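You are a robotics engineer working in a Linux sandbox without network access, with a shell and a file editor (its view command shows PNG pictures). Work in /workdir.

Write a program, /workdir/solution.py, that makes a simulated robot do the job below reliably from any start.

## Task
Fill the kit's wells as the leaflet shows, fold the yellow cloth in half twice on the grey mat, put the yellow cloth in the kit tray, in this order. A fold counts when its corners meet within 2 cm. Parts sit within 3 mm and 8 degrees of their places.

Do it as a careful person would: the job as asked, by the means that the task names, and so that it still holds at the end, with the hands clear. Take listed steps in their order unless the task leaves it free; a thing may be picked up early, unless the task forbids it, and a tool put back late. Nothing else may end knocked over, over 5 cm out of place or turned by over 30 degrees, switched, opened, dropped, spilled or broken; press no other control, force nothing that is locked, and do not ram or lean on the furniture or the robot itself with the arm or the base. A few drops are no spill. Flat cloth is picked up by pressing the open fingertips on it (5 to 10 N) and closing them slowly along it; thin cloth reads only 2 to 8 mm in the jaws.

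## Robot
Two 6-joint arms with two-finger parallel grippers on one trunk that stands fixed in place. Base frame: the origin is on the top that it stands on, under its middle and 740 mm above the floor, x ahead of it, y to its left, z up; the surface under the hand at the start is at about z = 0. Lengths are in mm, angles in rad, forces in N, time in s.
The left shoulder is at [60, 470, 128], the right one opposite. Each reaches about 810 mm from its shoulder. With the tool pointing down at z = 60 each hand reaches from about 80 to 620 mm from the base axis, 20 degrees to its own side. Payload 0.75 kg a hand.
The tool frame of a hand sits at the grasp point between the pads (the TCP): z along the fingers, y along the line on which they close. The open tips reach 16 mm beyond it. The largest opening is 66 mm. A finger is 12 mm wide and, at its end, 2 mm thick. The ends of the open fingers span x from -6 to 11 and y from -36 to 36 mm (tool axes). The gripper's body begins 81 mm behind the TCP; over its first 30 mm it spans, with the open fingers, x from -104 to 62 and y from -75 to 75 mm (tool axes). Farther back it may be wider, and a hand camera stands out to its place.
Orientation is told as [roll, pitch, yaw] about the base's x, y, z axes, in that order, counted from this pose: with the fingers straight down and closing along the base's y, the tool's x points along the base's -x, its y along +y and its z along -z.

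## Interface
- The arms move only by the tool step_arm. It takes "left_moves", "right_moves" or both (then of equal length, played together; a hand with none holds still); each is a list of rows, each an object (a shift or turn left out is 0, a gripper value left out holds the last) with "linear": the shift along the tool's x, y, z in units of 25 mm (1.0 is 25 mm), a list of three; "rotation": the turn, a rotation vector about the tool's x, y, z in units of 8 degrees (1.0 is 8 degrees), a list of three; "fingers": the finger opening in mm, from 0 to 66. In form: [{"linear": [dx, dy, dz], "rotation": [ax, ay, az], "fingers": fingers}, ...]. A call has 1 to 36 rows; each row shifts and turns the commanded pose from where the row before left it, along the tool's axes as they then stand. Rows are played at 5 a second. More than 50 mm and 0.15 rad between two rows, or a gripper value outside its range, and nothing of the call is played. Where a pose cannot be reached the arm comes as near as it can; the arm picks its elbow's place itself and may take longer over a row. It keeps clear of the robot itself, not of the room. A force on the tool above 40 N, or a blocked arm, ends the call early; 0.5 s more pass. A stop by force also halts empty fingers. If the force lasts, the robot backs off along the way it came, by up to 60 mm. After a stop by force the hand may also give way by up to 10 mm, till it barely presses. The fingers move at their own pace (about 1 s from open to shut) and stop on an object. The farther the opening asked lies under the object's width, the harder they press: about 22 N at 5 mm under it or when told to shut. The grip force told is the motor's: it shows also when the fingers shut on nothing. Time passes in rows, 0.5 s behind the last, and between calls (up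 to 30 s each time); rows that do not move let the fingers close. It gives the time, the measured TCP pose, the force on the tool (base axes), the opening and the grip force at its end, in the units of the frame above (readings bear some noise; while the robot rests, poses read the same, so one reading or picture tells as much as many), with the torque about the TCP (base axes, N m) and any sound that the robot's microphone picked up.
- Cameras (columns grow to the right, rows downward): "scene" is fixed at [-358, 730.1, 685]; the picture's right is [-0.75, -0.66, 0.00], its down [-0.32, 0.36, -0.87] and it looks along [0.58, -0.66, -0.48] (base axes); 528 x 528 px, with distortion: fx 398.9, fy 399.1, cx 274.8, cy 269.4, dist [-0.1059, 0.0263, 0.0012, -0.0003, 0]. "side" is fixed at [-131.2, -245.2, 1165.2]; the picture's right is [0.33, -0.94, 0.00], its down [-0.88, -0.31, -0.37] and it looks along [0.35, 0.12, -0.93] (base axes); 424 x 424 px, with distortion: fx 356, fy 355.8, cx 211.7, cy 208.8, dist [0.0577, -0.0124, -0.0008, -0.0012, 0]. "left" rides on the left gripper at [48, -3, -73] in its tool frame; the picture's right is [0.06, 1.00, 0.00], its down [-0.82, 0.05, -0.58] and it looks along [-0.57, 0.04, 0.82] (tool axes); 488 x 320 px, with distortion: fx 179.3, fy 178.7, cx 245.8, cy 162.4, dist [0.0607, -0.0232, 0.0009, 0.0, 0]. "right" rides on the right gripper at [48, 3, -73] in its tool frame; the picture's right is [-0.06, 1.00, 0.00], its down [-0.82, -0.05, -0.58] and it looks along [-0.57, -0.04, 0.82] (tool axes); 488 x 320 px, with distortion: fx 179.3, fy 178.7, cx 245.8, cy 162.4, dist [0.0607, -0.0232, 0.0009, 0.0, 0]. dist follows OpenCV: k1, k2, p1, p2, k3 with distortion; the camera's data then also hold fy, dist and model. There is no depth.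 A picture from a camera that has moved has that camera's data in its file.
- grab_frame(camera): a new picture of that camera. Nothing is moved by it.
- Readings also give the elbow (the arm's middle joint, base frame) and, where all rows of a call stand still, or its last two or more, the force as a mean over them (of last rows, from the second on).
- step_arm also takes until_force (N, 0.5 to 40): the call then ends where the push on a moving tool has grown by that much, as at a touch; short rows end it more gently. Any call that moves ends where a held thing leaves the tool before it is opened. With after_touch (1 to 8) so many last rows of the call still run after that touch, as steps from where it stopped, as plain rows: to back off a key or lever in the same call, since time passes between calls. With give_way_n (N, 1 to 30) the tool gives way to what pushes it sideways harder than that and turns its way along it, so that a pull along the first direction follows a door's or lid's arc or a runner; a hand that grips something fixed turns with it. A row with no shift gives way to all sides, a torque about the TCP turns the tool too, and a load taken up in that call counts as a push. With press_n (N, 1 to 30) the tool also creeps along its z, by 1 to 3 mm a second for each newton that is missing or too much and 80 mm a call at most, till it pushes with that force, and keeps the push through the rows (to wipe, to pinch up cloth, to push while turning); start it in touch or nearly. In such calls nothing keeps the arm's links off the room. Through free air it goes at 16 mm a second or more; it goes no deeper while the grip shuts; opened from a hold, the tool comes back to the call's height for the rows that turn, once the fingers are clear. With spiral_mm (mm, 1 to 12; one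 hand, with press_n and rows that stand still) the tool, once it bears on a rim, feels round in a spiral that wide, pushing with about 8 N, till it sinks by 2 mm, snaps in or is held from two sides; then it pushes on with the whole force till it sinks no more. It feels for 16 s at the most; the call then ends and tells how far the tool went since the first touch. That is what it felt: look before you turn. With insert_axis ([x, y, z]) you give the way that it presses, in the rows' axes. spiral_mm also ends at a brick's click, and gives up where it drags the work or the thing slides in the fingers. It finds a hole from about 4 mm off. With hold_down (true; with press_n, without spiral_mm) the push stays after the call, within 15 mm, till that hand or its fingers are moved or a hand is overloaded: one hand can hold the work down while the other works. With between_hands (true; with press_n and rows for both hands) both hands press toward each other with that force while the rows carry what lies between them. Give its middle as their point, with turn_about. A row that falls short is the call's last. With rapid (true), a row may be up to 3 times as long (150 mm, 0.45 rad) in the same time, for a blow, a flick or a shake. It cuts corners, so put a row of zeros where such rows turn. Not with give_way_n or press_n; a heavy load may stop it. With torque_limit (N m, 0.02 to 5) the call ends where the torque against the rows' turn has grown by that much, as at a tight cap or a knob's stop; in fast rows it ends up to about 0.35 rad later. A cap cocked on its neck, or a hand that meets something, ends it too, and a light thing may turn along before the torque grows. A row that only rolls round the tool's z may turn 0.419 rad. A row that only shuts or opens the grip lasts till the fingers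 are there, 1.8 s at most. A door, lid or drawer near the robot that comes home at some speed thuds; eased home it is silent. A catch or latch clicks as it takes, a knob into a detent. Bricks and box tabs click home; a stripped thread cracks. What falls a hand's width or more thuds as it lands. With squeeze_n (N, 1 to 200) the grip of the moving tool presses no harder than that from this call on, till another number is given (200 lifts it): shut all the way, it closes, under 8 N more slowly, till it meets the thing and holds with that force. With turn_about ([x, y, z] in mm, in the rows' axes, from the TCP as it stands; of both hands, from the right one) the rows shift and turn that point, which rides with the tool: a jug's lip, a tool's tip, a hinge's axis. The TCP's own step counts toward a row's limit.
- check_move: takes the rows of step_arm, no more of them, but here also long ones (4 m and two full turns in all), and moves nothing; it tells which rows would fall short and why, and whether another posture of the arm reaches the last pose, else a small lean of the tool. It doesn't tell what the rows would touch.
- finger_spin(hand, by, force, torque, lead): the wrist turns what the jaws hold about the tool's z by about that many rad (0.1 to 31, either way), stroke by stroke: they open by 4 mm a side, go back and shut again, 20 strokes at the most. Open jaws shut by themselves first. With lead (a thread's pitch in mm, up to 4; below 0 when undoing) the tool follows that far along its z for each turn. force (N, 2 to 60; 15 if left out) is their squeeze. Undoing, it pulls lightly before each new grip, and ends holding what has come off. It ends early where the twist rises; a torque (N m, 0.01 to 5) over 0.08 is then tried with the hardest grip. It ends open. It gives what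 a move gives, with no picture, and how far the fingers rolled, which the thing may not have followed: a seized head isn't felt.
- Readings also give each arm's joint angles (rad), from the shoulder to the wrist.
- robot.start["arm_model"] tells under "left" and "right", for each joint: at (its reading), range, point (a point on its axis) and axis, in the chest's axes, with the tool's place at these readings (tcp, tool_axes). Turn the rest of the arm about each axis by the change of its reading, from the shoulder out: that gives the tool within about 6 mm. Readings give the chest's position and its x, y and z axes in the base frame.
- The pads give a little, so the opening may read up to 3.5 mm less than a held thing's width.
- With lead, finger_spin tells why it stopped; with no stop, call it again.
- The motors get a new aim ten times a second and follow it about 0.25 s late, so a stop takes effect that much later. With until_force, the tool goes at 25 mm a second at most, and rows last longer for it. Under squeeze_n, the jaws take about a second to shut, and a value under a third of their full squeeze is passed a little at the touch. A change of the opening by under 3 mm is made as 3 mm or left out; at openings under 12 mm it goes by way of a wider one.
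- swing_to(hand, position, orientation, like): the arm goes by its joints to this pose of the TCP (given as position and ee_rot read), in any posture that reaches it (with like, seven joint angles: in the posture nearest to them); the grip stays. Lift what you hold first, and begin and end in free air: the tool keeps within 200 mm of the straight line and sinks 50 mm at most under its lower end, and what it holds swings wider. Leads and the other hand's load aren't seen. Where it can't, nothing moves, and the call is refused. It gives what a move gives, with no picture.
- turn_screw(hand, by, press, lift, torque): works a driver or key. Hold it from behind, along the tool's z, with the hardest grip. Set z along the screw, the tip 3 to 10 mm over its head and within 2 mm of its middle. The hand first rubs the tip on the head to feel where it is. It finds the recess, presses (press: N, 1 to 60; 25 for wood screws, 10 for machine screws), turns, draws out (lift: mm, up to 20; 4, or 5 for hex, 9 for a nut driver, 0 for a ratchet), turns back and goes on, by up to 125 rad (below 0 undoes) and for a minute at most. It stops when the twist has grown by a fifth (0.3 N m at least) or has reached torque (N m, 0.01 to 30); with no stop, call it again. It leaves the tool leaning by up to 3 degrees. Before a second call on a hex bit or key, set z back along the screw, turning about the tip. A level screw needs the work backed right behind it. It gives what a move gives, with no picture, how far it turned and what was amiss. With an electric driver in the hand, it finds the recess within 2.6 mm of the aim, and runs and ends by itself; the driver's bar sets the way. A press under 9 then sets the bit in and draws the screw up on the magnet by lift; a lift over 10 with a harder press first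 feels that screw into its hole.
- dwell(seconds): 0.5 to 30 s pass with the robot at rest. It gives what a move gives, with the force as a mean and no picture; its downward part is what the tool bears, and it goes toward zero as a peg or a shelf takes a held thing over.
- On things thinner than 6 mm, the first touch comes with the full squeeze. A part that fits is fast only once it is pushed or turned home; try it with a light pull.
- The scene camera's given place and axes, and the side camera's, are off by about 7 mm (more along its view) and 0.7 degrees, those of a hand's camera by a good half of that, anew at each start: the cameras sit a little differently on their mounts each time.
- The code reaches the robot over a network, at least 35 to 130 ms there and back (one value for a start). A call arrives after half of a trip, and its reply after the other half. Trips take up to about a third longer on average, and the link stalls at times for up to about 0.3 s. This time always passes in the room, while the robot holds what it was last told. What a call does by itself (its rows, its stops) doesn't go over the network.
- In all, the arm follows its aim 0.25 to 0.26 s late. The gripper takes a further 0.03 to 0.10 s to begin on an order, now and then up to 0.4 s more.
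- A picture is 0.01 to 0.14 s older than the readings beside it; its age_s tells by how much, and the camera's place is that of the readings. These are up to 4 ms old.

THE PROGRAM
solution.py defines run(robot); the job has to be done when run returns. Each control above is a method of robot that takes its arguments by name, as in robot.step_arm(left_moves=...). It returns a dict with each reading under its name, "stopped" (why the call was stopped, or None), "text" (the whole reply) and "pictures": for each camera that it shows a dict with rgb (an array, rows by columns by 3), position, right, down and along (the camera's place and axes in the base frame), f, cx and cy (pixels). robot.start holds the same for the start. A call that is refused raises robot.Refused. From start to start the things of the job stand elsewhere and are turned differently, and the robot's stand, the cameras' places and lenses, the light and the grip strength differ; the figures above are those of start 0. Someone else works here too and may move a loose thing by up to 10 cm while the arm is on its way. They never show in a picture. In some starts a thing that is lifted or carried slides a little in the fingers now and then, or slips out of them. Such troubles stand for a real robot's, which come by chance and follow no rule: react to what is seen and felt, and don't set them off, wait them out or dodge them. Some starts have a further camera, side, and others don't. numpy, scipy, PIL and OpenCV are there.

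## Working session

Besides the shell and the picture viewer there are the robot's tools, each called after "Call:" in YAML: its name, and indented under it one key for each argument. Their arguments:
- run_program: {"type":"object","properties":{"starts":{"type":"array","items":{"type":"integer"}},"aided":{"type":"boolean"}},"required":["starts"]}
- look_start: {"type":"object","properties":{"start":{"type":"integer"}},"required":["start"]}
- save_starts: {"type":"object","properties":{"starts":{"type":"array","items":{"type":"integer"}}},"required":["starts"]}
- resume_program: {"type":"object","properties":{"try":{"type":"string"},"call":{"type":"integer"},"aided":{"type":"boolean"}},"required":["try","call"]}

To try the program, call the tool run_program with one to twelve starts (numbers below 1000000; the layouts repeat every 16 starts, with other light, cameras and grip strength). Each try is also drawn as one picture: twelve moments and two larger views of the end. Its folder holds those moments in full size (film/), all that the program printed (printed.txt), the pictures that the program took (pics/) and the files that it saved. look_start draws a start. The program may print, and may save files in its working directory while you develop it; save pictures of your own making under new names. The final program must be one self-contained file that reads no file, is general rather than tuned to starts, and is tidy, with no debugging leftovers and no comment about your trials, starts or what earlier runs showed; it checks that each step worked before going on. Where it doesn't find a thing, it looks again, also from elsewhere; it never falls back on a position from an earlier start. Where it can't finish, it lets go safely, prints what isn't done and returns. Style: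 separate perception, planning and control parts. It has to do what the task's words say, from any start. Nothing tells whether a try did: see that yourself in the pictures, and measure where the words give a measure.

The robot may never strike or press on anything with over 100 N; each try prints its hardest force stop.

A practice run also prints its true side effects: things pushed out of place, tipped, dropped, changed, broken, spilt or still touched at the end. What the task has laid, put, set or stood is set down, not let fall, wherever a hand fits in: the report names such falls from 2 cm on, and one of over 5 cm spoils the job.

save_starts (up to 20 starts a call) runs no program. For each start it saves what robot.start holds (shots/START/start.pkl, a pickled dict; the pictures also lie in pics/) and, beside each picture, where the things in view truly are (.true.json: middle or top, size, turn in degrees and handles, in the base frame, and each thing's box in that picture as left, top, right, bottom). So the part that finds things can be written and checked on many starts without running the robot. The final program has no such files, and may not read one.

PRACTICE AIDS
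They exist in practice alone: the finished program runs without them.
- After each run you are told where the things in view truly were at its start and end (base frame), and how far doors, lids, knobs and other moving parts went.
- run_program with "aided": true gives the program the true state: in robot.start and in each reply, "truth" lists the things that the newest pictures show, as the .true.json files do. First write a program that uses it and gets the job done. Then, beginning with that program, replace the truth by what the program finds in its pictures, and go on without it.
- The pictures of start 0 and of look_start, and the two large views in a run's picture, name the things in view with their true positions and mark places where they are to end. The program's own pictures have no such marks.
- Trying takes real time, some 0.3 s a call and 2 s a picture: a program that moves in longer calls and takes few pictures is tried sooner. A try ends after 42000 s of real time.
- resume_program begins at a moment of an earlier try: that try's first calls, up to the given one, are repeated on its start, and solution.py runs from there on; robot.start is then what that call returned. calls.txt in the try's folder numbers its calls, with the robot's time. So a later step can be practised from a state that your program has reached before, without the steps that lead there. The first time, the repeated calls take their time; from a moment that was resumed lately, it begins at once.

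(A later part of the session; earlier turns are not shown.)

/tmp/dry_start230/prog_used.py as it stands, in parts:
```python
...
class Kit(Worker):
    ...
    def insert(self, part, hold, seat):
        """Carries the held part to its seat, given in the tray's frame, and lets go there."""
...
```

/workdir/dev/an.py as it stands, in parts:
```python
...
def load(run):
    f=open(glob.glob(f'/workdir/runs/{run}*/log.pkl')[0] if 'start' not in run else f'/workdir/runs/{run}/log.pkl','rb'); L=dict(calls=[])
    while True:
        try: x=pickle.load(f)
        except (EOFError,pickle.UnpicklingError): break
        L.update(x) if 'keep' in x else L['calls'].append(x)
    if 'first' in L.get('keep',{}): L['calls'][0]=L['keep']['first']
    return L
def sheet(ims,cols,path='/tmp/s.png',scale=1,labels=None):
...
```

```bash
cd /workdir; for s in 235 237; do echo == $s; grep -E "RESULT|HINDERED|STOP|LOOK|MOVE|pinched|touch|stands|SHORT|Trace|PRINT|awaits" runs/059_start$s/log.txt | sed -E 's/\] LOOK ([a-z ]+) [0-9]+ \[\[.*\]\] (\[[^]]*\])/] LOOK \1/' | cut -c1-220 | tail -42; done
```

```text
== 235
[646 1437s] MOVE stow -17 {'right': (array([160. ,  31.7,   4.2]), array([ 10.,  14., -98.]), array([   0.,    0., -100.]))}
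[656 1450s] touch r [-0.1 -0.7  1.3]
[657 1451s] stands r [0.3 0.4 0.5]
[661 1454s] pinched r 5N gap 3.7
[677 1473s] RESULT stow pairs [3, 4, 6, 49, 50, 52] C [[-105, -87, 22], [-144, -57, 5], [-145, -60, 7], [-145, -61, 10]] 23.0 | seen 27 [149, 154, 157, 158] 6.2 17.1 not
[677 1473s] MOVE peel -18 {'right': (array([  91.3, -185.7,   13.6]), array([   0.,    0., -100.]), array([ 15.,  27., -95.]))}
[683 1483s] touch r [ 0.3 -0.3  1. ]
[684 1484s] stands r [ 0.  -0.3 -0.3]
[694 1512s] pinched r 1N gap 2.3
[711 1534s] LOOK peel 0.41 36.0 | seen 38 [117, 154, 251, 260] 10.8 13.0 not
[711 1534s] MOVE spread near -78 {'right': (array([110.6, -30.4,   7.4]), array([-23., -27., -93.]), array([  0.,  12., -99.])), 'left': (array([196.8, 159.1,   7.9]), array([ -8., -46., -88.]), array([-62.,  27., -74.])
[720 1552s] touch r [ 0.8  0.2 -0.3] l [0.1 0.5 0.3]
[720 1552s] stands r [-0.7 -0.5  0. ] l [-0.5  0.1  0.3]
[724 1572s] pinched r 3N gap 2.8 l 3N gap 4.1
[726 1577s] HINDERED a hand has caught more than the top layer
[735 1590s] LOOK none 0.41 36.0 | seen 38 [107, 159, 255, 276] 19.1 12.5 not
[735 1590s] MOVE spread near -85 {'right': (array([118.2, -21.3,   6.8]), array([-16., -18., -97.]), array([  0.,  24., -97.])), 'left': (array([200.4, 155.7,   7.9]), array([-22., -42., -88.]), array([-62.,  27., -74.])
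[746 1612s] touch r [ 0.5 -0.4  4.3] l [-0.5  1.3  0.3]
[749 1615s] stands r [ 0.2 -0.9 -0.9] l [ 0.7 -0.3 -0.2]
[753 1633s] pinched r 4N gap 3.4 l 2N gap 1.9
[771 1666s] LOOK spread near 0.54 35.0 | seen 50 [94, 229, 277, 326] 40.1 23.7 not
[771 1666s] MOVE pull -15 {'left': (array([151.1, 106.7,   0.1]), array([   0.,    0., -100.]), array([   0.,    0., -100.]))}
[776 1673s] touch l [-1.7 -2.2  4.2]
[787 1689s] LOOK pull 0.52 31.0 | seen 49 [132, 176, 251, 295] 16.5 52.8 not
[787 1689s] MOVE spread near -53 {'left': (array([201.9, 167.1,   6.2]), array([ -5.,  11., -99.]), array([  0.,  24., -97.])), 'right': (array([308.9, -55.3,   6.2]), array([  5., -11., -99.]), array([-62.,  27., -74.])
[799 1708s] touch l [0.4 0.5 1.6] r [0.3 0.2 1.7]
[802 1710s] stands l [ 0.2 -0.3 -0.3] r [ 1.  -0.8 -0.8]
[809 1744s] awaits [0.6]
[810 1745s] awaits [0.6]
[811 1746s] awaits [0.6]
[815 1758s] pinched l 5N gap 2.8 r -1N gap 3.9
[817 1762s] HINDERED a hand has caught more than the top layer
[826 1772s] LOOK none 0.52 31.0 | seen 49 [120, 183, 255, 302] 18.3 56.8 not
[826 1772s] MOVE pull -5 {'left': (array([177.7, 158.5,   1.3]), array([ -0.,  24., -97.]), array([ -0.,  24., -97.]))}
[831 1781s] touch l [ 1.1 -0.   2.4]
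[842 1795s] LOOK pull 0.58 28.0 | seen 54 [118, 235, 238, 317] 28.4 56.1 not
[842 1795s] MOVE spread near -52 {'left': (array([114.4, 315.6,   5.6]), array([   0.,    0., -100.]), array([  0.,  24., -97.])), 'right': (array([163.9,  61.9,   6.2]), array([ -2.,  12., -99.]), array([-62.,  27., -74
[854 1814s] touch l [ 2.2  1.2 -2.4] r [-0.2 -1.8  5.2]
[857 1817s] stands l [ 0.5 -0.5  0.6] r [-0.4  1.3  0.2]
[867 1846s] pinched l 6N gap 3.3 r 2N gap 4.0
[869 1850s] HINDERED a hand has caught more than the top layer
[878 1860s] LOOK none 0.55 28.0 | seen 52 [112, 216, 237, 311] 24.3 68.0 not
== 237
[593 1175s] awaits [0.0]
[594 1176s] awaits [0.0]
[595 1178s] awaits [0.0]
[596 1178s] pinched r 2N gap 0.0
[597 1180s] HINDERED a hand has missed the cloth
[606 1189s] LOOK none 0.27 14.0 | seen 25 [146, 148, 149, 152] 2.1 4.1 ok
[606 1189s] MOVE stow -15 {'right': (array([157.7,  33.3,   4.2]), array([ 10.,  14., -98.]), array([   0.,    0., -100.]))}
[612 1200s] touch r [-0.   0.2  0.2]
[612 1200s] stands r [-0.1 -0.2  0.2]
[616 1203s] awaits [0.0]
[617 1204s] awaits [0.0]
[618 1205s] awaits [0.0]
[619 1206s] pinched r 3N gap 0.0
[620 1208s] HINDERED a hand has missed the cloth
[629 1216s] LOOK none 0.28 14.0 | seen 25 [146, 147, 150, 153] 2.3 4.4 ok
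[629 1216s] MOVE stow -15 {'right': (array([163.8,  42.8,   4.2]), array([ 10.,  14., -98.]), array([   0.,    0., -100.]))}
[635 1228s] touch r [ 0.6 -0.1  0.5]
[635 1228s] stands r [-0.4  0.4  0.5]
[639 1231s] pinched r 2N gap 3.5
[655 1248s] RESULT stow pairs [4, 4, 5, 49, 49, 53] C [[-109, -85, 7], [-150, -58, 5], [-154, -57, 6], [-152, -60, 8]] 21.0 | seen 27 [143, 151, 172, 173] 11.4 19.6 not
[655 1248s] MOVE peel -18 {'right': (array([  86.8, -172.7,   13.6]), array([   0.,    0., -100.]), array([ 28.,  55., -79.]))}
[664 1260s] touch r [ 0.7 -2.3 -1.1]
[665 1261s] stands r [ 0.8  0.9 -0.3]
[675 1284s] pinched r 2N gap 2.5
[693 1306s] LOOK peel 0.44 32.0 | seen 41 [133, 155, 255, 299] 28.2 13.3 not
[693 1306s] MOVE spread near -65 {'right': (array([111.7, -39.5,   7.4]), array([-24., -27., -93.]), array([   0.,    0., -100.])), 'left': (array([210.8, 173.4,   6.8]), array([-11., -22., -97.]), array([-62.,  27., -74
[705 1327s] touch r [-0.3  0.1  2. ] l [ 1.1 -1.3  1.5]
[708 1329s] stands r [ 0.3 -0.  -1.2] l [-0.6  0.8 -0.3]
[721 1367s] awaits [1.3]
[722 1368s] awaits [1.3]
[723 1369s] awaits [1.3]
[727 1381s] pinched r 5N gap 2.8 l 4N gap 2.5
[745 1414s] LOOK spread near 0.86 20.0 | seen 81 [242, 266, 285, 293] 8.5 9.0 not
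[745 1414s] MOVE slide away -1 {'left': (array([307.5, 197.6,   0.1]), array([   0.,    0., -100.]), array([   0.,    0., -100.]))}
[750 1422s] touch l [1.  0.  2.4]
[761 1435s] LOOK slide away 0.94 18.0 | seen 90 [260, 288, 291, 303] 11.2 7.5 not
[761 1435s] MOVE slide near -1 {'left': (array([136.8, 210.8,   0.1]), array([   0.,    0., -100.]), array([   0.,    0., -100.]))}
[766 1443s] touch l [-0.2 -1.4  3. ]
[777 1456s] LOOK slide near 0.94 19.0 | seen 89 [252, 290, 294, 312] 13.8 14.3 not
[777 1456s] MOVE slide away -1 {'left': (array([313.6, 191.9,   0.1]), array([   0.,    0., -100.]), array([   0.,    0., -100.]))}
[782 1464s] touch l [1.2 0.8 2.4]
[793 1477s] LOOK slide away 0.96 15.0 | seen 93 [285, 291, 294, 294] 2.8 14.8 not
```

```bash
cd /workdir; cat dev/drops.py; cat dev/job.py; cat dev/harness.py; ls runs/059_start235 runs/059_start235/pics | head -50
```

```text
"""bench: lets parts fall on purpose, to practise the recovery"""
from job import *
def truth_of(r,part):
    t=r.truth.get(part.name,{}); return {k:(ints(r.off(v)) if k=='centre' else v) for k,v in t.items() if k in ('centre','tilt_deg','tilt','turn_deg','top_z')}
def dropper(r,plan,seed):
    """plan: {part index: mode}"""
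    insert0,put0,find0,down0=P.Kit.insert,P.Kit.put_in,P.Kit.find,P.Kit.set_down; todo=dict(plan); rng=np.random.default_rng(seed)
    def place_for(k,part,hold,mode):
        sc,arm=k.scene,k.hand.arm; well=sc.tray*part.well; here=(k.hand.pose*hold).p
        for _ in range(3000):
            yaw,spin=rng.uniform(-np.pi,np.pi,2)
            if mode=='table':
                s=rng.random(); spot=here*s+(1-s)*well.p+rng.normal(0,30,3); tilt=(62 if part is PARTS[4] else 50)*DEG
                lying=sc.let_down(part,placed(*spot[:2],yaw,95*DEG)).shifted(15*heading(yaw))
                if sc.floor_at(spot) or room_for(sc,lying(part.rings(np.arange(0,part.height,4)))[None]+Z,[part])[0]<6: continue
                pose=sc.let_down(part,placed(*spot[:2],yaw,tilt)).shifted(5*Z)
            elif mode=='bay':
                spot=sc.tray([rng.uniform(-20,25),rng.uniform(-60,40),0]); pose=sc.let_down(part,placed(*spot[:2],yaw,(62 if part is PARTS[4] else 50)*DEG)).shifted(5*Z)
            elif mode=='well': pose=Pose(at_height(well.p+rng.uniform(8,15)*heading(yaw),40))
            elif mode=='rim': pose=Pose(sc.tray([TRAY_RIM[0]+rng.uniform(3,8),part.well_y+rng.uniform(-10,10),42]))
            pose=pose*placed(0,0,spin); tool=pose*hold.inverse()
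            if merits(arm,sc,[tool],open_gap(part),[part])[0][0]>3 and abs(arm.joints(tool)[5]-k.hand.joints[5])<1.6: return pose
    def insert(k,part,hold,seat):
        mode=todo.pop(PARTS.index(part),None)
        pose=mode and place_for(k,part,hold,mode)
        if not pose:
            if mode: r.say('BENCH no place',mode)
            return insert0(k,part,hold,seat)
        k.load=hold(part.hull); tool=pose*hold.inverse(); k.move(k.hand.goal.shifted(40*Z),speed=80); k.travel(tool.shifted(25*Z),without=[part]); k.move(tool,speed=40)
        k.driver.grip({'right':open_gap(part)}); k.scene.parts[part]=pose; r.say('BENCH drop',part.name,mode,pose.p,round(pose.tilt/DEG),round(bearing(pose.R[:,2])/DEG))
        raise Hindered('bench')
    def put_in(k,part):
        try: put0(k,part); r.say('BENCH in',part.name)
        except Unfinished as e:
            r.say('BENCH FAILED',part.name,e); k.driver.retire(); k.scene.parts.setdefault(part,k.scene.tray*part.well)
        r.kit_end=r.time
    def find(k,part,likely):
        try: find0(k,part,likely)
        finally: r.say('BENCH truth',part.name,truth_of(r,part))
    def set_down(k,part,hold,place):
        r.say('BENCH set down',place.p,round(place.tilt/DEG),'pitch',round(np.arctan2(-hold.R[2,0],-hold.R[2,2])/DEG)); down0(k,part,hold,place); r.say('BENCH let go',k.scene.parts[part].p,round(k.scene.parts[part].tilt/DEG))
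    P.Kit.insert,P.Kit.put_in,P.Kit.find,P.Kit.set_down=insert,put_in,find,set_down
PLANS=[{1:'table',4:'well'},{1:'table',4:'table'},{1:'rim',4:'well'},{1:'bay',4:'rim'},{1:'well',4:'table'},{0:'table',4:'bay'},
       {1:'table',3:'table'},{1:'rim',2:'table'},{1:'well',4:'well'},{1:'table',4:'rim'},{3:'rim',0:'well'},{1:'table',4:'table'}]
def bench(cloth_time):
    def before(r): dropper(r,PLANS[START%12],START)
    def after(r,c,kind):
        if r.time>r.kit_end+cloth_time and (c.form==0 or c.spoilt): raise TimeUp
    return job(1e9,after,before)
"""the whole job under the harness: logs the truth beside what the program sees"""
import os,re
from harness import *
from prog import *
START=int(re.search(r'start(\d+)',os.getcwd()).group(1)) if 'start' in os.getcwd() else 0
def ints(a): return np.round(a).astype(int).tolist()
class TimeUp(BaseException): pass
def apart(r):
    C=r.corners(); return np.sort(norm(C[:,None]-C)[np.triu_indices(4,1)])
def hooks(r,cap=1e9,after=None):
    """after(r,cloth) runs after each look"""
    r.keep.update(looks=[],snaps=[]); survey0=P.survey; make0=P.Cloth.make; r.move=r.made=None
    def survey(d):
        scene,o=survey0(d); tc=r.truth['kit tray']['centre']; r.off=scene.tray*placed(tc[0],tc[1],0).inverse(); r.d=d
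        r.keep.update(arms=d.arms,scene=scene,off=r.off); return scene,o
    def make(c,move): r.move=move; make0(c,move); r.made=move
    def which(c):
        dist=norm((r.off(r.corners())-c.tip)[:,:2]); return f'c{dist.argmin()}@{dist.min():.0f} m{c.merit:.2f}'
    def looked(c,n):
        idx=[i for i,x in enumerate(r.calls) if x['name']=='grab_frame'][-n]; C=r.off(r.corners()); t=r.truth['yellow cloth']; s,sk,st=c.outline.shape()
        m=r.made; r.made=None; kind=m.kind if m else 'none'; r.keep['looks'].append((kind,idx,len(r.calls)))
        seen=('| seen',round(c.outline.area/900),ints(s),round(sk/DEG,1),round(st,1),'ok' if c.outline.has_form(c.form) else 'not')
        if kind in ('first fold','second fold','smooth','stow'):
            end,way=(np.mean([s.poses[i](TIP) for s in m.sweeps.values()],0) for i in (-1,-2)); laid=placed(*end[:2],bearing(end-way))
            r.say('RESULT',kind,'pairs',ints(apart(r)),'C',ints(laid.inverse()(C)),t['top_z'],*seen)
        else: r.say('LOOK',kind,n,ints(C),ints(apart(r)),t['lies_open'],t['top_z'],*seen)
        if after: after(r,c,kind)
        if r.time>cap and (c.form==0 or c.spoilt): raise TimeUp
    def snap(tag):
        m=r.move; sw=m.sweeps
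        if not (tag in ('second fold pinch','clasp down','smooth pinch','stow pinch','smooth land') or (tag.endswith('pinch') and not m.force)): return
        n0=len(r.calls); [r.d.look(n) for n in (min(sw),'scene')]; r.keep['snaps'].append((tag,n0,len(r.calls))); C=r.off(r.corners())
        if m.kind=='second fold':
            a,b=(sw[n].poses[1 if tag.endswith(('tent','down','sunk','pinch')) else -1](TIP) for n in ('left','right')); f=line_across(a,b)[0]
        elif m.kind in ('smooth','stow'):
            p=r.d.hands['right'].pose; f=placed(*p(TIP)[:2],bearing(-sw['right'].side*p.R[:,1]))
        else: f=Pose()
        r.say(tag,ints(f.inverse()(C)),[ints(f.inverse()(r.d.hands[n].pose(TIP))) for n in sorted(sw)],[r.d.hands[n].gap for n in sorted(sw)],r.truth['yellow cloth']['top_z'])
    P.survey,P.Cloth.make,P.WHICH,P.LOOKED,P.SNAP=survey,make,which,looked,snap
def job(cap=1e9,after=None,before=None):
    def body(r):
        hooks(r,cap,after)
        if before: before(r)
        P.print=lambda *a: (r.say('PRINT',*a),print(*a))
        try: P.run(r)
        except TimeUp: r.say('time up')
    return harnessed(body)
import sys,pickle,time,traceback,shutil
sys.path.insert(0,'/workdir/dev')
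import numpy as np
import prog as P
np.set_printoptions(precision=1,suppress=True,linewidth=200)
class Proxy:
    """records every call; keeps the truth; say() writes to log.txt"""
    def __init__(s,robot):
        s._r=robot; s.start=robot.start; s.Refused=robot.Refused; s.calls=[]; s.truth={}; s.t0=time.time(); s.time=0; s.f=open('log.txt','w'); s.keep={}; s.n=0; s.dump=open('log.pkl','wb')
        s._note('start',{},robot.start); shutil.copy('/workdir/dev/prog.py','prog_used.py')
    def _note(s,name,kw,r):
        for t in r.get('truth',[]) or []:
            if 'centre' in t and not(t['name']=='leaflet' and t['centre'][1]>500): s.truth[t['name']]=t
        s.time=r.get('time',s.time); s.last=r
        pickle.dump(dict(name=name,kw=kw,reply=dict(r),truth=dict(s.truth),time=s.time),s.dump); s.calls.append(dict(name=name))
    def __getattr__(s,name):
        if name.startswith('_'): raise AttributeError(name)
        def call(**kw):
            r=getattr(s._r,name)(**kw); s.n+=1; s._note(name,kw,r)
            if r.get('stopped') and 'until_force' not in kw: s.say('STOP',r['stopped'][:150])
            return r
        return call
    def say(s,*a): print(f'[{s.n} {s.time:.0f}s]',*a,file=s.f,flush=True)
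    def corners(s): return np.array(s.truth['yellow cloth']['own_corners'])
    def save(s): pickle.dump(dict(keep=s.keep),s.dump); s.dump.flush(); s.say('real',round(time.time()-s.t0))
def harnessed(body):
    def run(robot):
        r=Proxy(robot); P.LOG=r.say; P.ROBOT=r
        try: body(r)
        except BaseException: r.say(traceback.format_exc()); print(traceback.format_exc().splitlines()[-1][:80])
        finally: r.save()
    return run
runs/059_start235:
calls.txt
film
film.png
log.pkl
log.txt
pics
printed.txt
prog_used.py
solution.py

runs/059_start235/pics:
000_left.json
000_left.png
000_right.json
000_right.png
000_scene.json
000_scene.png
000_side.json
000_side.png
006_left.json
006_left.png
007_right.json
007_right.png
009_left.json
009_left.png
010_right.json
010_right.png
013_left.json
013_left.png
014_right.json
014_right.png
016_left.json
016_left.png
017_right.json
017_right.png
020_left.json
020_left.png
021_right.json
021_right.png
023_left.json
023_left.png
024_right.json
024_right.png
027_left.json
027_left.png
028_right.json
028_right.png
030_left.json
030_left.png
```

```bash
cd /workdir; for s in 235 237; do echo == $s; grep -E "RESULT|HINDERED|STOP|MOVE|pinch|touch|stands|clasp|SHORT|Trace|PRINT" runs/059_start$s/log.txt | sed -E 's/\] LOOK ([a-z ]+) [0-9]+ \[\[.*\]\] (\[[^]]*\])/] LOOK \1/' | cut -c1-240 | awk '/MOVE first fold/{f=1} f{print} /RESULT stow/{exit}'; done; echo; for s in 228 231 232 234 239; do echo == $s;  grep -E "RESULT second|RESULT stow|clasp down|stow pinch" runs/059_start$s/log.txt | cut -c1-200; done
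```

```text
== 235
[579 1316s] MOVE first fold -43 {'right': (array([280.3,  30.9,   0.1]), array([   0.,    0., -100.]), array([   0.,    0., -100.])), 'left': (array([242.4, 280. ,   0.1]), array([   0.,    0., -100.]), array([   0.,    0., -100.]))}
[588 1333s] touch r [ 0.3 -0.9  2. ] l [ 0.1 -0.1  2.5]
[590 1343s] pinched r 10N gap 3.1 l 8N gap 3.5
[606 1368s] RESULT first fold pairs [5, 5, 295, 296, 299, 300] C [[-135, 146, 2], [-131, -150, 9], [-131, -149, 4], [-132, 150, 1]] 11.0 | seen 49 [147, 149, 292, 297] 1.3 3.8 ok
[606 1368s] MOVE second fold -78 {'left': (array([156.3, 150.7,   0.1]), array([   0.,    0., -100.]), array([   0.,    0., -100.])), 'right': (array([249.7,  81.8,   2.4]), array([-38.,  28., -88.]), array([-37.,  29., -88.]))}
[619 1389s] touch r [ 2.4 -0.1  4.1]
[621 1393s] pinched r 7N gap 3.0
[626 1408s] pinched l 0N gap 5.0 r -2N gap 2.9
[628 1408s] second fold pinch [[-117, -85, 2], [112, -89, 9], [114, -90, 5], [-122, -83, 1]] [[-2, -60, 16], [1, 59, 21]] [5.0, 2.9] 38.0
[644 1436s] RESULT second fold pairs [3, 5, 8, 9, 10, 12] C [[-102, -91, 7], [-106, -81, 1], [-109, -85, 2], [-110, -87, 4]] 20.0 | seen 25 [147, 151, 152, 153] 1.6 3.9 ok
[646 1437s] MOVE stow -17 {'right': (array([160. ,  31.7,   4.2]), array([ 10.,  14., -98.]), array([   0.,    0., -100.]))}
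[656 1450s] touch r [-0.1 -0.7  1.3]
[657 1451s] stands r [0.3 0.4 0.5]
[660 1452s] clasp down [[-142, -78, 7], [-145, -68, 1], [-149, -71, 2], [-150, -73, 4]] [[0, 0, 4]] [37.6] 20.0
[661 1454s] pinched r 5N gap 3.7
[663 1454s] stow pinch [[-83, -105, 1], [-128, -68, 1], [-131, -72, 2], [-132, -72, 5]] [[0, 0, 10]] [3.7] 27.0
[677 1473s] RESULT stow pairs [3, 4, 6, 49, 50, 52] C [[-105, -87, 22], [-144, -57, 5], [-145, -60, 7], [-145, -61, 10]] 23.0 | seen 27 [149, 154, 157, 158] 6.2 17.1 not
== 237
[519 1048s] MOVE first fold -48 {'right': (array([243.4,  74.7,   0.7]), array([  0.,  12., -99.]), array([   0.,    0., -100.])), 'left': (array([248.1, 325.7,   0.1]), array([   0.,    0., -100.]), array([   0.,    0., -100.]))}
[528 1064s] touch r [-1.   0.3  1.7] l [-0.   1.2  2.9]
[530 1074s] pinched r 7N gap 2.0 l 13N gap 3.5
[545 1098s] RESULT first fold pairs [2, 6, 294, 295, 297, 298] C [[-131, 146, 5], [-131, -148, 8], [-131, -148, 6], [-127, 150, 1]] 11.0 | seen 48 [146, 149, 293, 298] 1.3 4.9 ok
[545 1098s] MOVE second fold -72 {'left': (array([158. , 150.9,   0.1]), array([   0.,    0., -100.]), array([   0.,    0., -100.])), 'right': (array([250.2,  81.1,   1.9]), array([-29.,  22., -93.]), array([-28.,  22., -93.]))}
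[554 1115s] touch r [ 1.3 -0.5  2.2]
[556 1124s] pinched r 8N gap 6.5
[561 1133s] pinched l 0N gap 4.2 r -1N gap 4.6
[563 1133s] second fold pinch [[-112, -88, 5], [115, -84, 7], [116, -86, 6], [-115, -89, 1]] [[1, -57, 18], [1, 59, 18]] [4.2, 4.6] 39.0
[579 1159s] RESULT second fold pairs [6, 6, 6, 7, 8, 10] C [[-105, -88, 8], [-104, -85, 1], [-111, -84, 1], [-109, -90, 3]] 13.0 | seen 25 [145, 150, 151, 153] 3.3 4.8 ok
[581 1160s] MOVE stow -15 {'right': (array([157.7,  33.4,   4.2]), array([ 10.,  14., -98.]), array([   0.,    0., -100.]))}
[588 1172s] touch r [ 0.8 -0.   0.9]
[589 1172s] stands r [0.3 0.6 0.2]
[592 1173s] clasp down [[-144, -71, 8], [-143, -68, 1], [-149, -66, 1], [-148, -72, 3]] [[0, 0, 4]] [38.0] 13.0
[596 1178s] pinched r 2N gap 0.0
[597 1180s] HINDERED a hand has missed the cloth
[606 1189s] MOVE stow -15 {'right': (array([157.7,  33.3,   4.2]), array([ 10.,  14., -98.]), array([   0.,    0., -100.]))}
[612 1200s] touch r [-0.   0.2  0.2]
[612 1200s] stands r [-0.1 -0.2  0.2]
[615 1200s] clasp down [[-138, -77, 8], [-142, -74, 1], [-148, -73, 1], [-143, -78, 4]] [[0, 0, 3]] [37.7] 14.0
[619 1206s] pinched r 3N gap 0.0
[620 1208s] HINDERED a hand has missed the cloth
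[629 1216s] MOVE stow -15 {'right': (array([163.8,  42.8,   4.2]), array([ 10.,  14., -98.]), array([   0.,    0., -100.]))}
[635 1228s] touch r [ 0.6 -0.1  0.5]
[635 1228s] stands r [-0.4  0.4  0.5]
[638 1229s] clasp down [[-130, -75, 8], [-136, -72, 1], [-142, -70, 1], [-136, -76, 4]] [[0, 0, 3]] [37.9] 14.0
[639 1231s] pinched r 2N gap 3.5
[641 1231s] stow pinch [[-111, -78, 6], [-132, -68, 1], [-137, -65, 1], [-133, -71, 4]] [[0, 0, 2]] [3.5] 27.0
[655 1248s] RESULT stow pairs [4, 4, 5, 49, 49, 53] C [[-109, -85, 7], [-150, -58, 5], [-154, -57, 6], [-152, -60, 8]] 21.0 | seen 27 [143, 151, 172, 173] 11.4 19.6 not

== 228
[494 893s] RESULT second fold pairs [2, 6, 6, 8, 9, 12] C [[-106, -94, 7], [-104, -84, 1], [-109, -88, 2], [-106, -91, 6]] 13.0 | seen 25 [149, 151, 152, 153] 2.4 3.2 ok
[510 910s] clasp down [[-150, -75, 7], [-148, -66, 1], [-151, -69, 2], [-150, -73, 6]] [[0, 0, 2]] [37.4] 13.0
[513 912s] stow pinch [[-129, -74, 7], [-128, -65, 1], [-133, -68, 2], [-131, -72, 6]] [[0, 0, 5]] [5.5] 18.0
[527 929s] RESULT stow pairs [2, 3, 6, 7, 8, 9] C [[-137, -69, 11], [-137, -62, 5], [-140, -63, 6], [-138, -67, 10]] 17.0 | seen 25 [148, 148, 150, 151] 1.9 2.4 ok
== 231
[406 670s] RESULT second fold pairs [3, 5, 5, 13, 13, 14] C [[-98, -97, 1], [-108, -90, 4], [-111, -95, 5], [-109, -94, 7]] 18.0 | seen 25 [150, 152, 152, 152] 1.8 3.7 ok
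[422 687s] clasp down [[-136, -74, 1], [-146, -66, 4], [-149, -70, 5], [-147, -70, 7]] [[0, 0, 5]] [37.8] 19.0
[425 689s] stow pinch [[-121, -75, 1], [-131, -66, 4], [-133, -70, 6], [-131, -68, 7]] [[0, 0, 5]] [3.9] 24.0
[440 708s] RESULT stow pairs [3, 5, 5, 11, 12, 13] C [[-135, -59, 5], [-137, -50, 11], [-140, -52, 13], [-138, -52, 15]] 18.0 | seen 25 [147, 148, 151, 152] 2.1 4.3 ok
== 232
[360 711s] RESULT second fold pairs [7, 7, 9, 11, 16, 18] C [[-105, -89, 9], [-92, -84, 1], [-103, -84, 1], [-109, -89, 3]] 18.0 | seen 25 [146, 151, 153, 154] 4.4 4.9 ok
[372 725s] clasp down [[-146, -69, 9], [-133, -65, 1], [-144, -64, 1], [-150, -68, 3]] [[0, 0, 4]] [38.0] 18.0
[375 727s] stow pinch [[-128, -69, 9], [-119, -67, 1], [-130, -65, 1], [-133, -68, 3]] [[0, 0, 5]] [4.1] 23.0
[389 745s] RESULT stow pairs [4, 4, 7, 8, 10, 10] C [[-134, -57, 15], [-135, -55, 5], [-139, -54, 6], [-140, -56, 9]] 18.0 | seen 25 [146, 149, 149, 151] 1.8 2.5 ok
== 234
[566 994s] RESULT second fold pairs [5, 7, 8, 10, 12, 12] C [[-112, -85, 12], [-108, -82, 1], [-114, -79, 4], [-116, -82, 10]] 18.0 | seen 25 [147, 149, 152, 153] 2.5 3.0 ok
[582 1010s] clasp down [[-146, -72, 12], [-141, -70, 1], [-149, -67, 4], [-150, -70, 10]] [[0, 0, 5]] [37.7] 18.0
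[585 1012s] stow pinch [[-128, -72, 12], [-124, -70, 1], [-132, -66, 4], [-132, -69, 10]] [[0, 0, 4]] [6.1] 21.0
[600 1031s] RESULT stow pairs [3, 6, 7, 9, 11, 12] C [[-136, -59, 16], [-132, -59, 5], [-136, -55, 8], [-138, -57, 14]] 18.0 | seen 24 [146, 146, 147, 149] 2.0 1.6 ok
== 239
[443 807s] RESULT second fold pairs [6, 6, 9, 10, 14, 15] C [[-105, -91, 1], [-117, -83, 5], [-116, -88, 8], [-110, -89, 8]] 23.0 | seen 25 [147, 149, 151, 158] 2.1 4.0 ok
[456 822s] clasp down [[-140, -68, 1], [-150, -58, 5], [-151, -63, 8], [-145, -65, 8]] [[0, 0, 4]] [37.2] 23.0
[459 824s] stow pinch [[-129, -63, 1], [-139, -53, 5], [-140, -57, 8], [-133, -59, 8]] [[0, 0, 10]] [2.9] 25.0
[474 842s] RESULT stow pairs [4, 4, 7, 9, 9, 12] C [[-145, -58, 5], [-152, -49, 10], [-150, -52, 11], [-146, -52, 12]] 26.0 | seen 25 [146, 149, 149, 153] 1.8 3.1 ok
```

```bash
cd /workdir; ls runs/059_start235/pics | grep -E "^6(4|5|6|7)[0-9].*png" | tr '\n' ' '; cat dev/sheet.py; python3 dev/sheet.py 3 1.0 059_start235 643 644 659 660 662 663; sed -n 655,668p runs/059_start235/calls.txt | cut -c1-300
```

```text
647_left.png 649_left.png 651_left.png 653_left.png 657_left.png 658_right.png 675_left.png 676_scene.png """sheet.py COLS SCALE RUN_DIR name name ... -> /tmp/s.png"""
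import sys,cv2,numpy as np,glob
cols,scale,d=int(sys.argv[1]),float(sys.argv[2]),sys.argv[3]
ims=[]
for n in sys.argv[4:]:
    if '/' in n: d,n=n.rsplit('/',1)
    f=(glob.glob(f'/workdir/runs/{d}/pics/{n}*.png')+glob.glob(f'/workdir/runs/{d}/film/{n}*.png'))[0]
    im=cv2.resize(cv2.imread(f),None,fx=scale,fy=scale,interpolation=cv2.INTER_AREA if scale<1 else cv2.INTER_CUBIC)
    cv2.putText(im,f.split('/')[-1][:-4],(3,14),0,.5,(0,0,255),2); ims.append(im)
h,w=max(i.shape[0] for i in ims),max(i.shape[1] for i in ims)
S=np.zeros((h*((len(ims)+cols-1)//cols),w*cols,3),np.uint8)
for k,i in enumerate(ims): S[k//cols*h:k//cols*h+i.shape[0],k%cols*w:k%cols*w+i.shape[1]]=i
cv2.imwrite('/tmp/s.png',S)
655 1449.0 s step_arm
656 1450.4 s step_arm
657 1451.2 s step_arm
658 1452.2 s step_arm
659 1452.3 s grab_frame
660 1452.4 s grab_frame
661 1454.5 s step_arm
662 1454.6 s grab_frame
663 1454.7 s grab_frame
664 1457.3 s step_arm
665 1460.1 s step_arm
666 1460.9 s step_arm
667 1462.9 s step_arm
668 1464.3 s step_armTraceback (most recent call last):
  File "/workdir/dev/sheet.py", line 7, in <module>
    f=(glob.glob(f'/workdir/runs/{d}/pics/{n}*.png')+glob.glob(f'/workdir/runs/{d}/film/{n}*.png'))[0]
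      ~~~~~~~~~~~~~~~~~~~~~~~~~~~~~~~~~~~~~~~~~~~~~~~~~~~~~~~~~~~~~~~~~~~~~~~~~~~~~~~~~~~~~~~~~~~~~^^^
IndexError: list index out of range
```

```bash
cd /workdir; cat dev/an.py | head -60; ls runs/059_start235/pics | tail -30 | tr '\n' ' '
```

```text
import sys,pickle,glob
sys.path.insert(0,'/workdir/dev')
import numpy as np, cv2
from prog import *
import prog as P
np.set_printoptions(precision=1,suppress=True,linewidth=200)
def load(run):
    f=open(glob.glob(f'/workdir/runs/{run}*/log.pkl')[0] if 'start' not in run else f'/workdir/runs/{run}/log.pkl','rb'); L=dict(calls=[])
    while True:
        try: x=pickle.load(f)
        except (EOFError,pickle.UnpicklingError): break
        L.update(x) if 'keep' in x else L['calls'].append(x)
    if 'first' in L.get('keep',{}): L['calls'][0]=L['keep']['first']
    return L
def sheet(ims,cols,path='/tmp/s.png',scale=1,labels=None):
    ims=[np.clip(i,0,255).astype(np.uint8) for i in ims]
    ims=[np.dstack([i]*3) if i.ndim==2 else i for i in ims]
    if scale!=1: ims=[cv2.resize(i,None,fx=scale,fy=scale,interpolation=cv2.INTER_CUBIC if scale>1 else cv2.INTER_AREA) for i in ims]
    h=max(i.shape[0] for i in ims); w=max(i.shape[1] for i in ims); rows=-(-len(ims)//cols)
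    S=np.zeros((rows*h,cols*w,3),np.uint8)
    for k,i in enumerate(ims):
        i=i.copy()
        if labels: cv2.putText(i,str(labels[k]),(3,14),0,0.45,(255,0,255),1)
        S[k//cols*h:k//cols*h+i.shape[0],k%cols*w:k%cols*w+i.shape[1]]=i
    cv2.imwrite(path,S[...,::-1])
def dots(im,px,col=(255,0,0),s=1,r=1):
    for p in np.reshape(px,(-1,2)):
        if abs(p).max()<5000: cv2.circle(im,tuple(int(round(v*16)) for v in ((p+.5)*s-.5)),int(r*16),col,-1,cv2.LINE_AA,4)
def big(v,s): return cv2.resize(np.clip(v.rgb,0,255).astype(np.uint8),None,fx=s,fy=s,interpolation=cv2.INTER_CUBIC)
def grabs(L,cam=None):
    return [(i,c) for i,c in enumerate(L['calls']) if c['name']=='grab_frame' and (cam is None or c['kw']['camera']==cam)]
def rebuild(L,upto=None):
    """driver + hand views from a log"""
    class R: start=L['calls'][0]['reply']
    d=Driver(R()); views=[]; mounts={'left':[],'right':[]}
    for i,c in enumerate(L['calls'][:upto]):
        if c['name']=='grab_frame':
            cam=c['kw']['camera']; v=View(c['reply']['pictures'][cam]); v.index=i; v.truth=c['truth']
            if cam in d.hands:
                h=d.hands[cam]; v.hand=cam; v.gap=h.gap; mounts[cam].append(h.read.inverse()*v.read_pose); views.append(v)
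        elif 'left_position' in c['reply']: d.take(c['reply'])
    for n,a in d.arms.items():
        if mounts[n]: a.mount=Pose(np.mean([m.p for m in mounts[n]],0),Rotation.from_matrix([m.R for m in mounts[n]]).mean().as_matrix())
    for v in views: a=d.arms[v.hand]; v.joints=a.read_joints(v.read_pose*a.mount.inverse())
    return d,views
def calibrated(run):
    """log, scene, all hand views with calibrated poses"""
    L=load(run); d,views=rebuild(L); arms=L['keep']['arms']
    for v in views:
        a=arms[v.hand]; v.joints=a.read_joints(v.read_pose*a.mount.inverse()); v.pose=a.true_pose(v.joints)*a.true_mount(); v.hide_fingers(a.true_mount())
    return L,L['keep']['scene'],views
870_left.json 870_left.png 872_left.json 872_left.png 874_left.json 874_left.png 876_left.json 876_left.png 878_left.json 878_left.png 886_left.json 886_left.png 888_left.json 888_left.png 890_left.json 890_left.png 892_left.json 892_left.png 896_left.json 896_left.png 897_right.json 897_right.png 923_left.json 923_left.png 925_left.json 925_left.png 927_left.json 927_left.png 929_left.json 929_left.png 
```

```bash
cd /workdir; cat > /tmp/v1.py <<'E'
import sys; sys.path.insert(0,'/workdir/dev')
from an import *
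run=sys.argv[1]; L=load(run); ids=[int(a) for a in sys.argv[4:]]
ims=[];lab=[]
for i in ids:
    c=L['calls'][i]
    if c['name']!='grab_frame': print(i,c['name']); continue
    cam=c['kw']['camera']; im=c['reply']['pictures'][cam]['rgb']
    if cam=='scene': im=cv2.resize(im[170:330,170:414],None,fx=2,fy=2,interpolation=cv2.INTER_CUBIC)
    ims.append(im); lab.append(f'{i} {cam}')
sheet(ims,int(sys.argv[2]),scale=float(sys.argv[3]),labels=lab)
E
python3 /tmp/v1.py 059_start235 2 1.6 640 642 659 660 662 663; sed -n 636,646p runs/059_start235/calls.txt
```

```text
636 1427.5 s step_arm
637 1432.1 s step_arm
638 1432.2 s grab_frame
639 1433.2 s step_arm
640 1433.3 s grab_frame
641 1434.3 s step_arm
642 1434.4 s grab_frame
643 1435.5 s step_arm
644 1435.5 s grab_frame
645 1436.7 s step_arm
646 1436.7 s grab_frame
```

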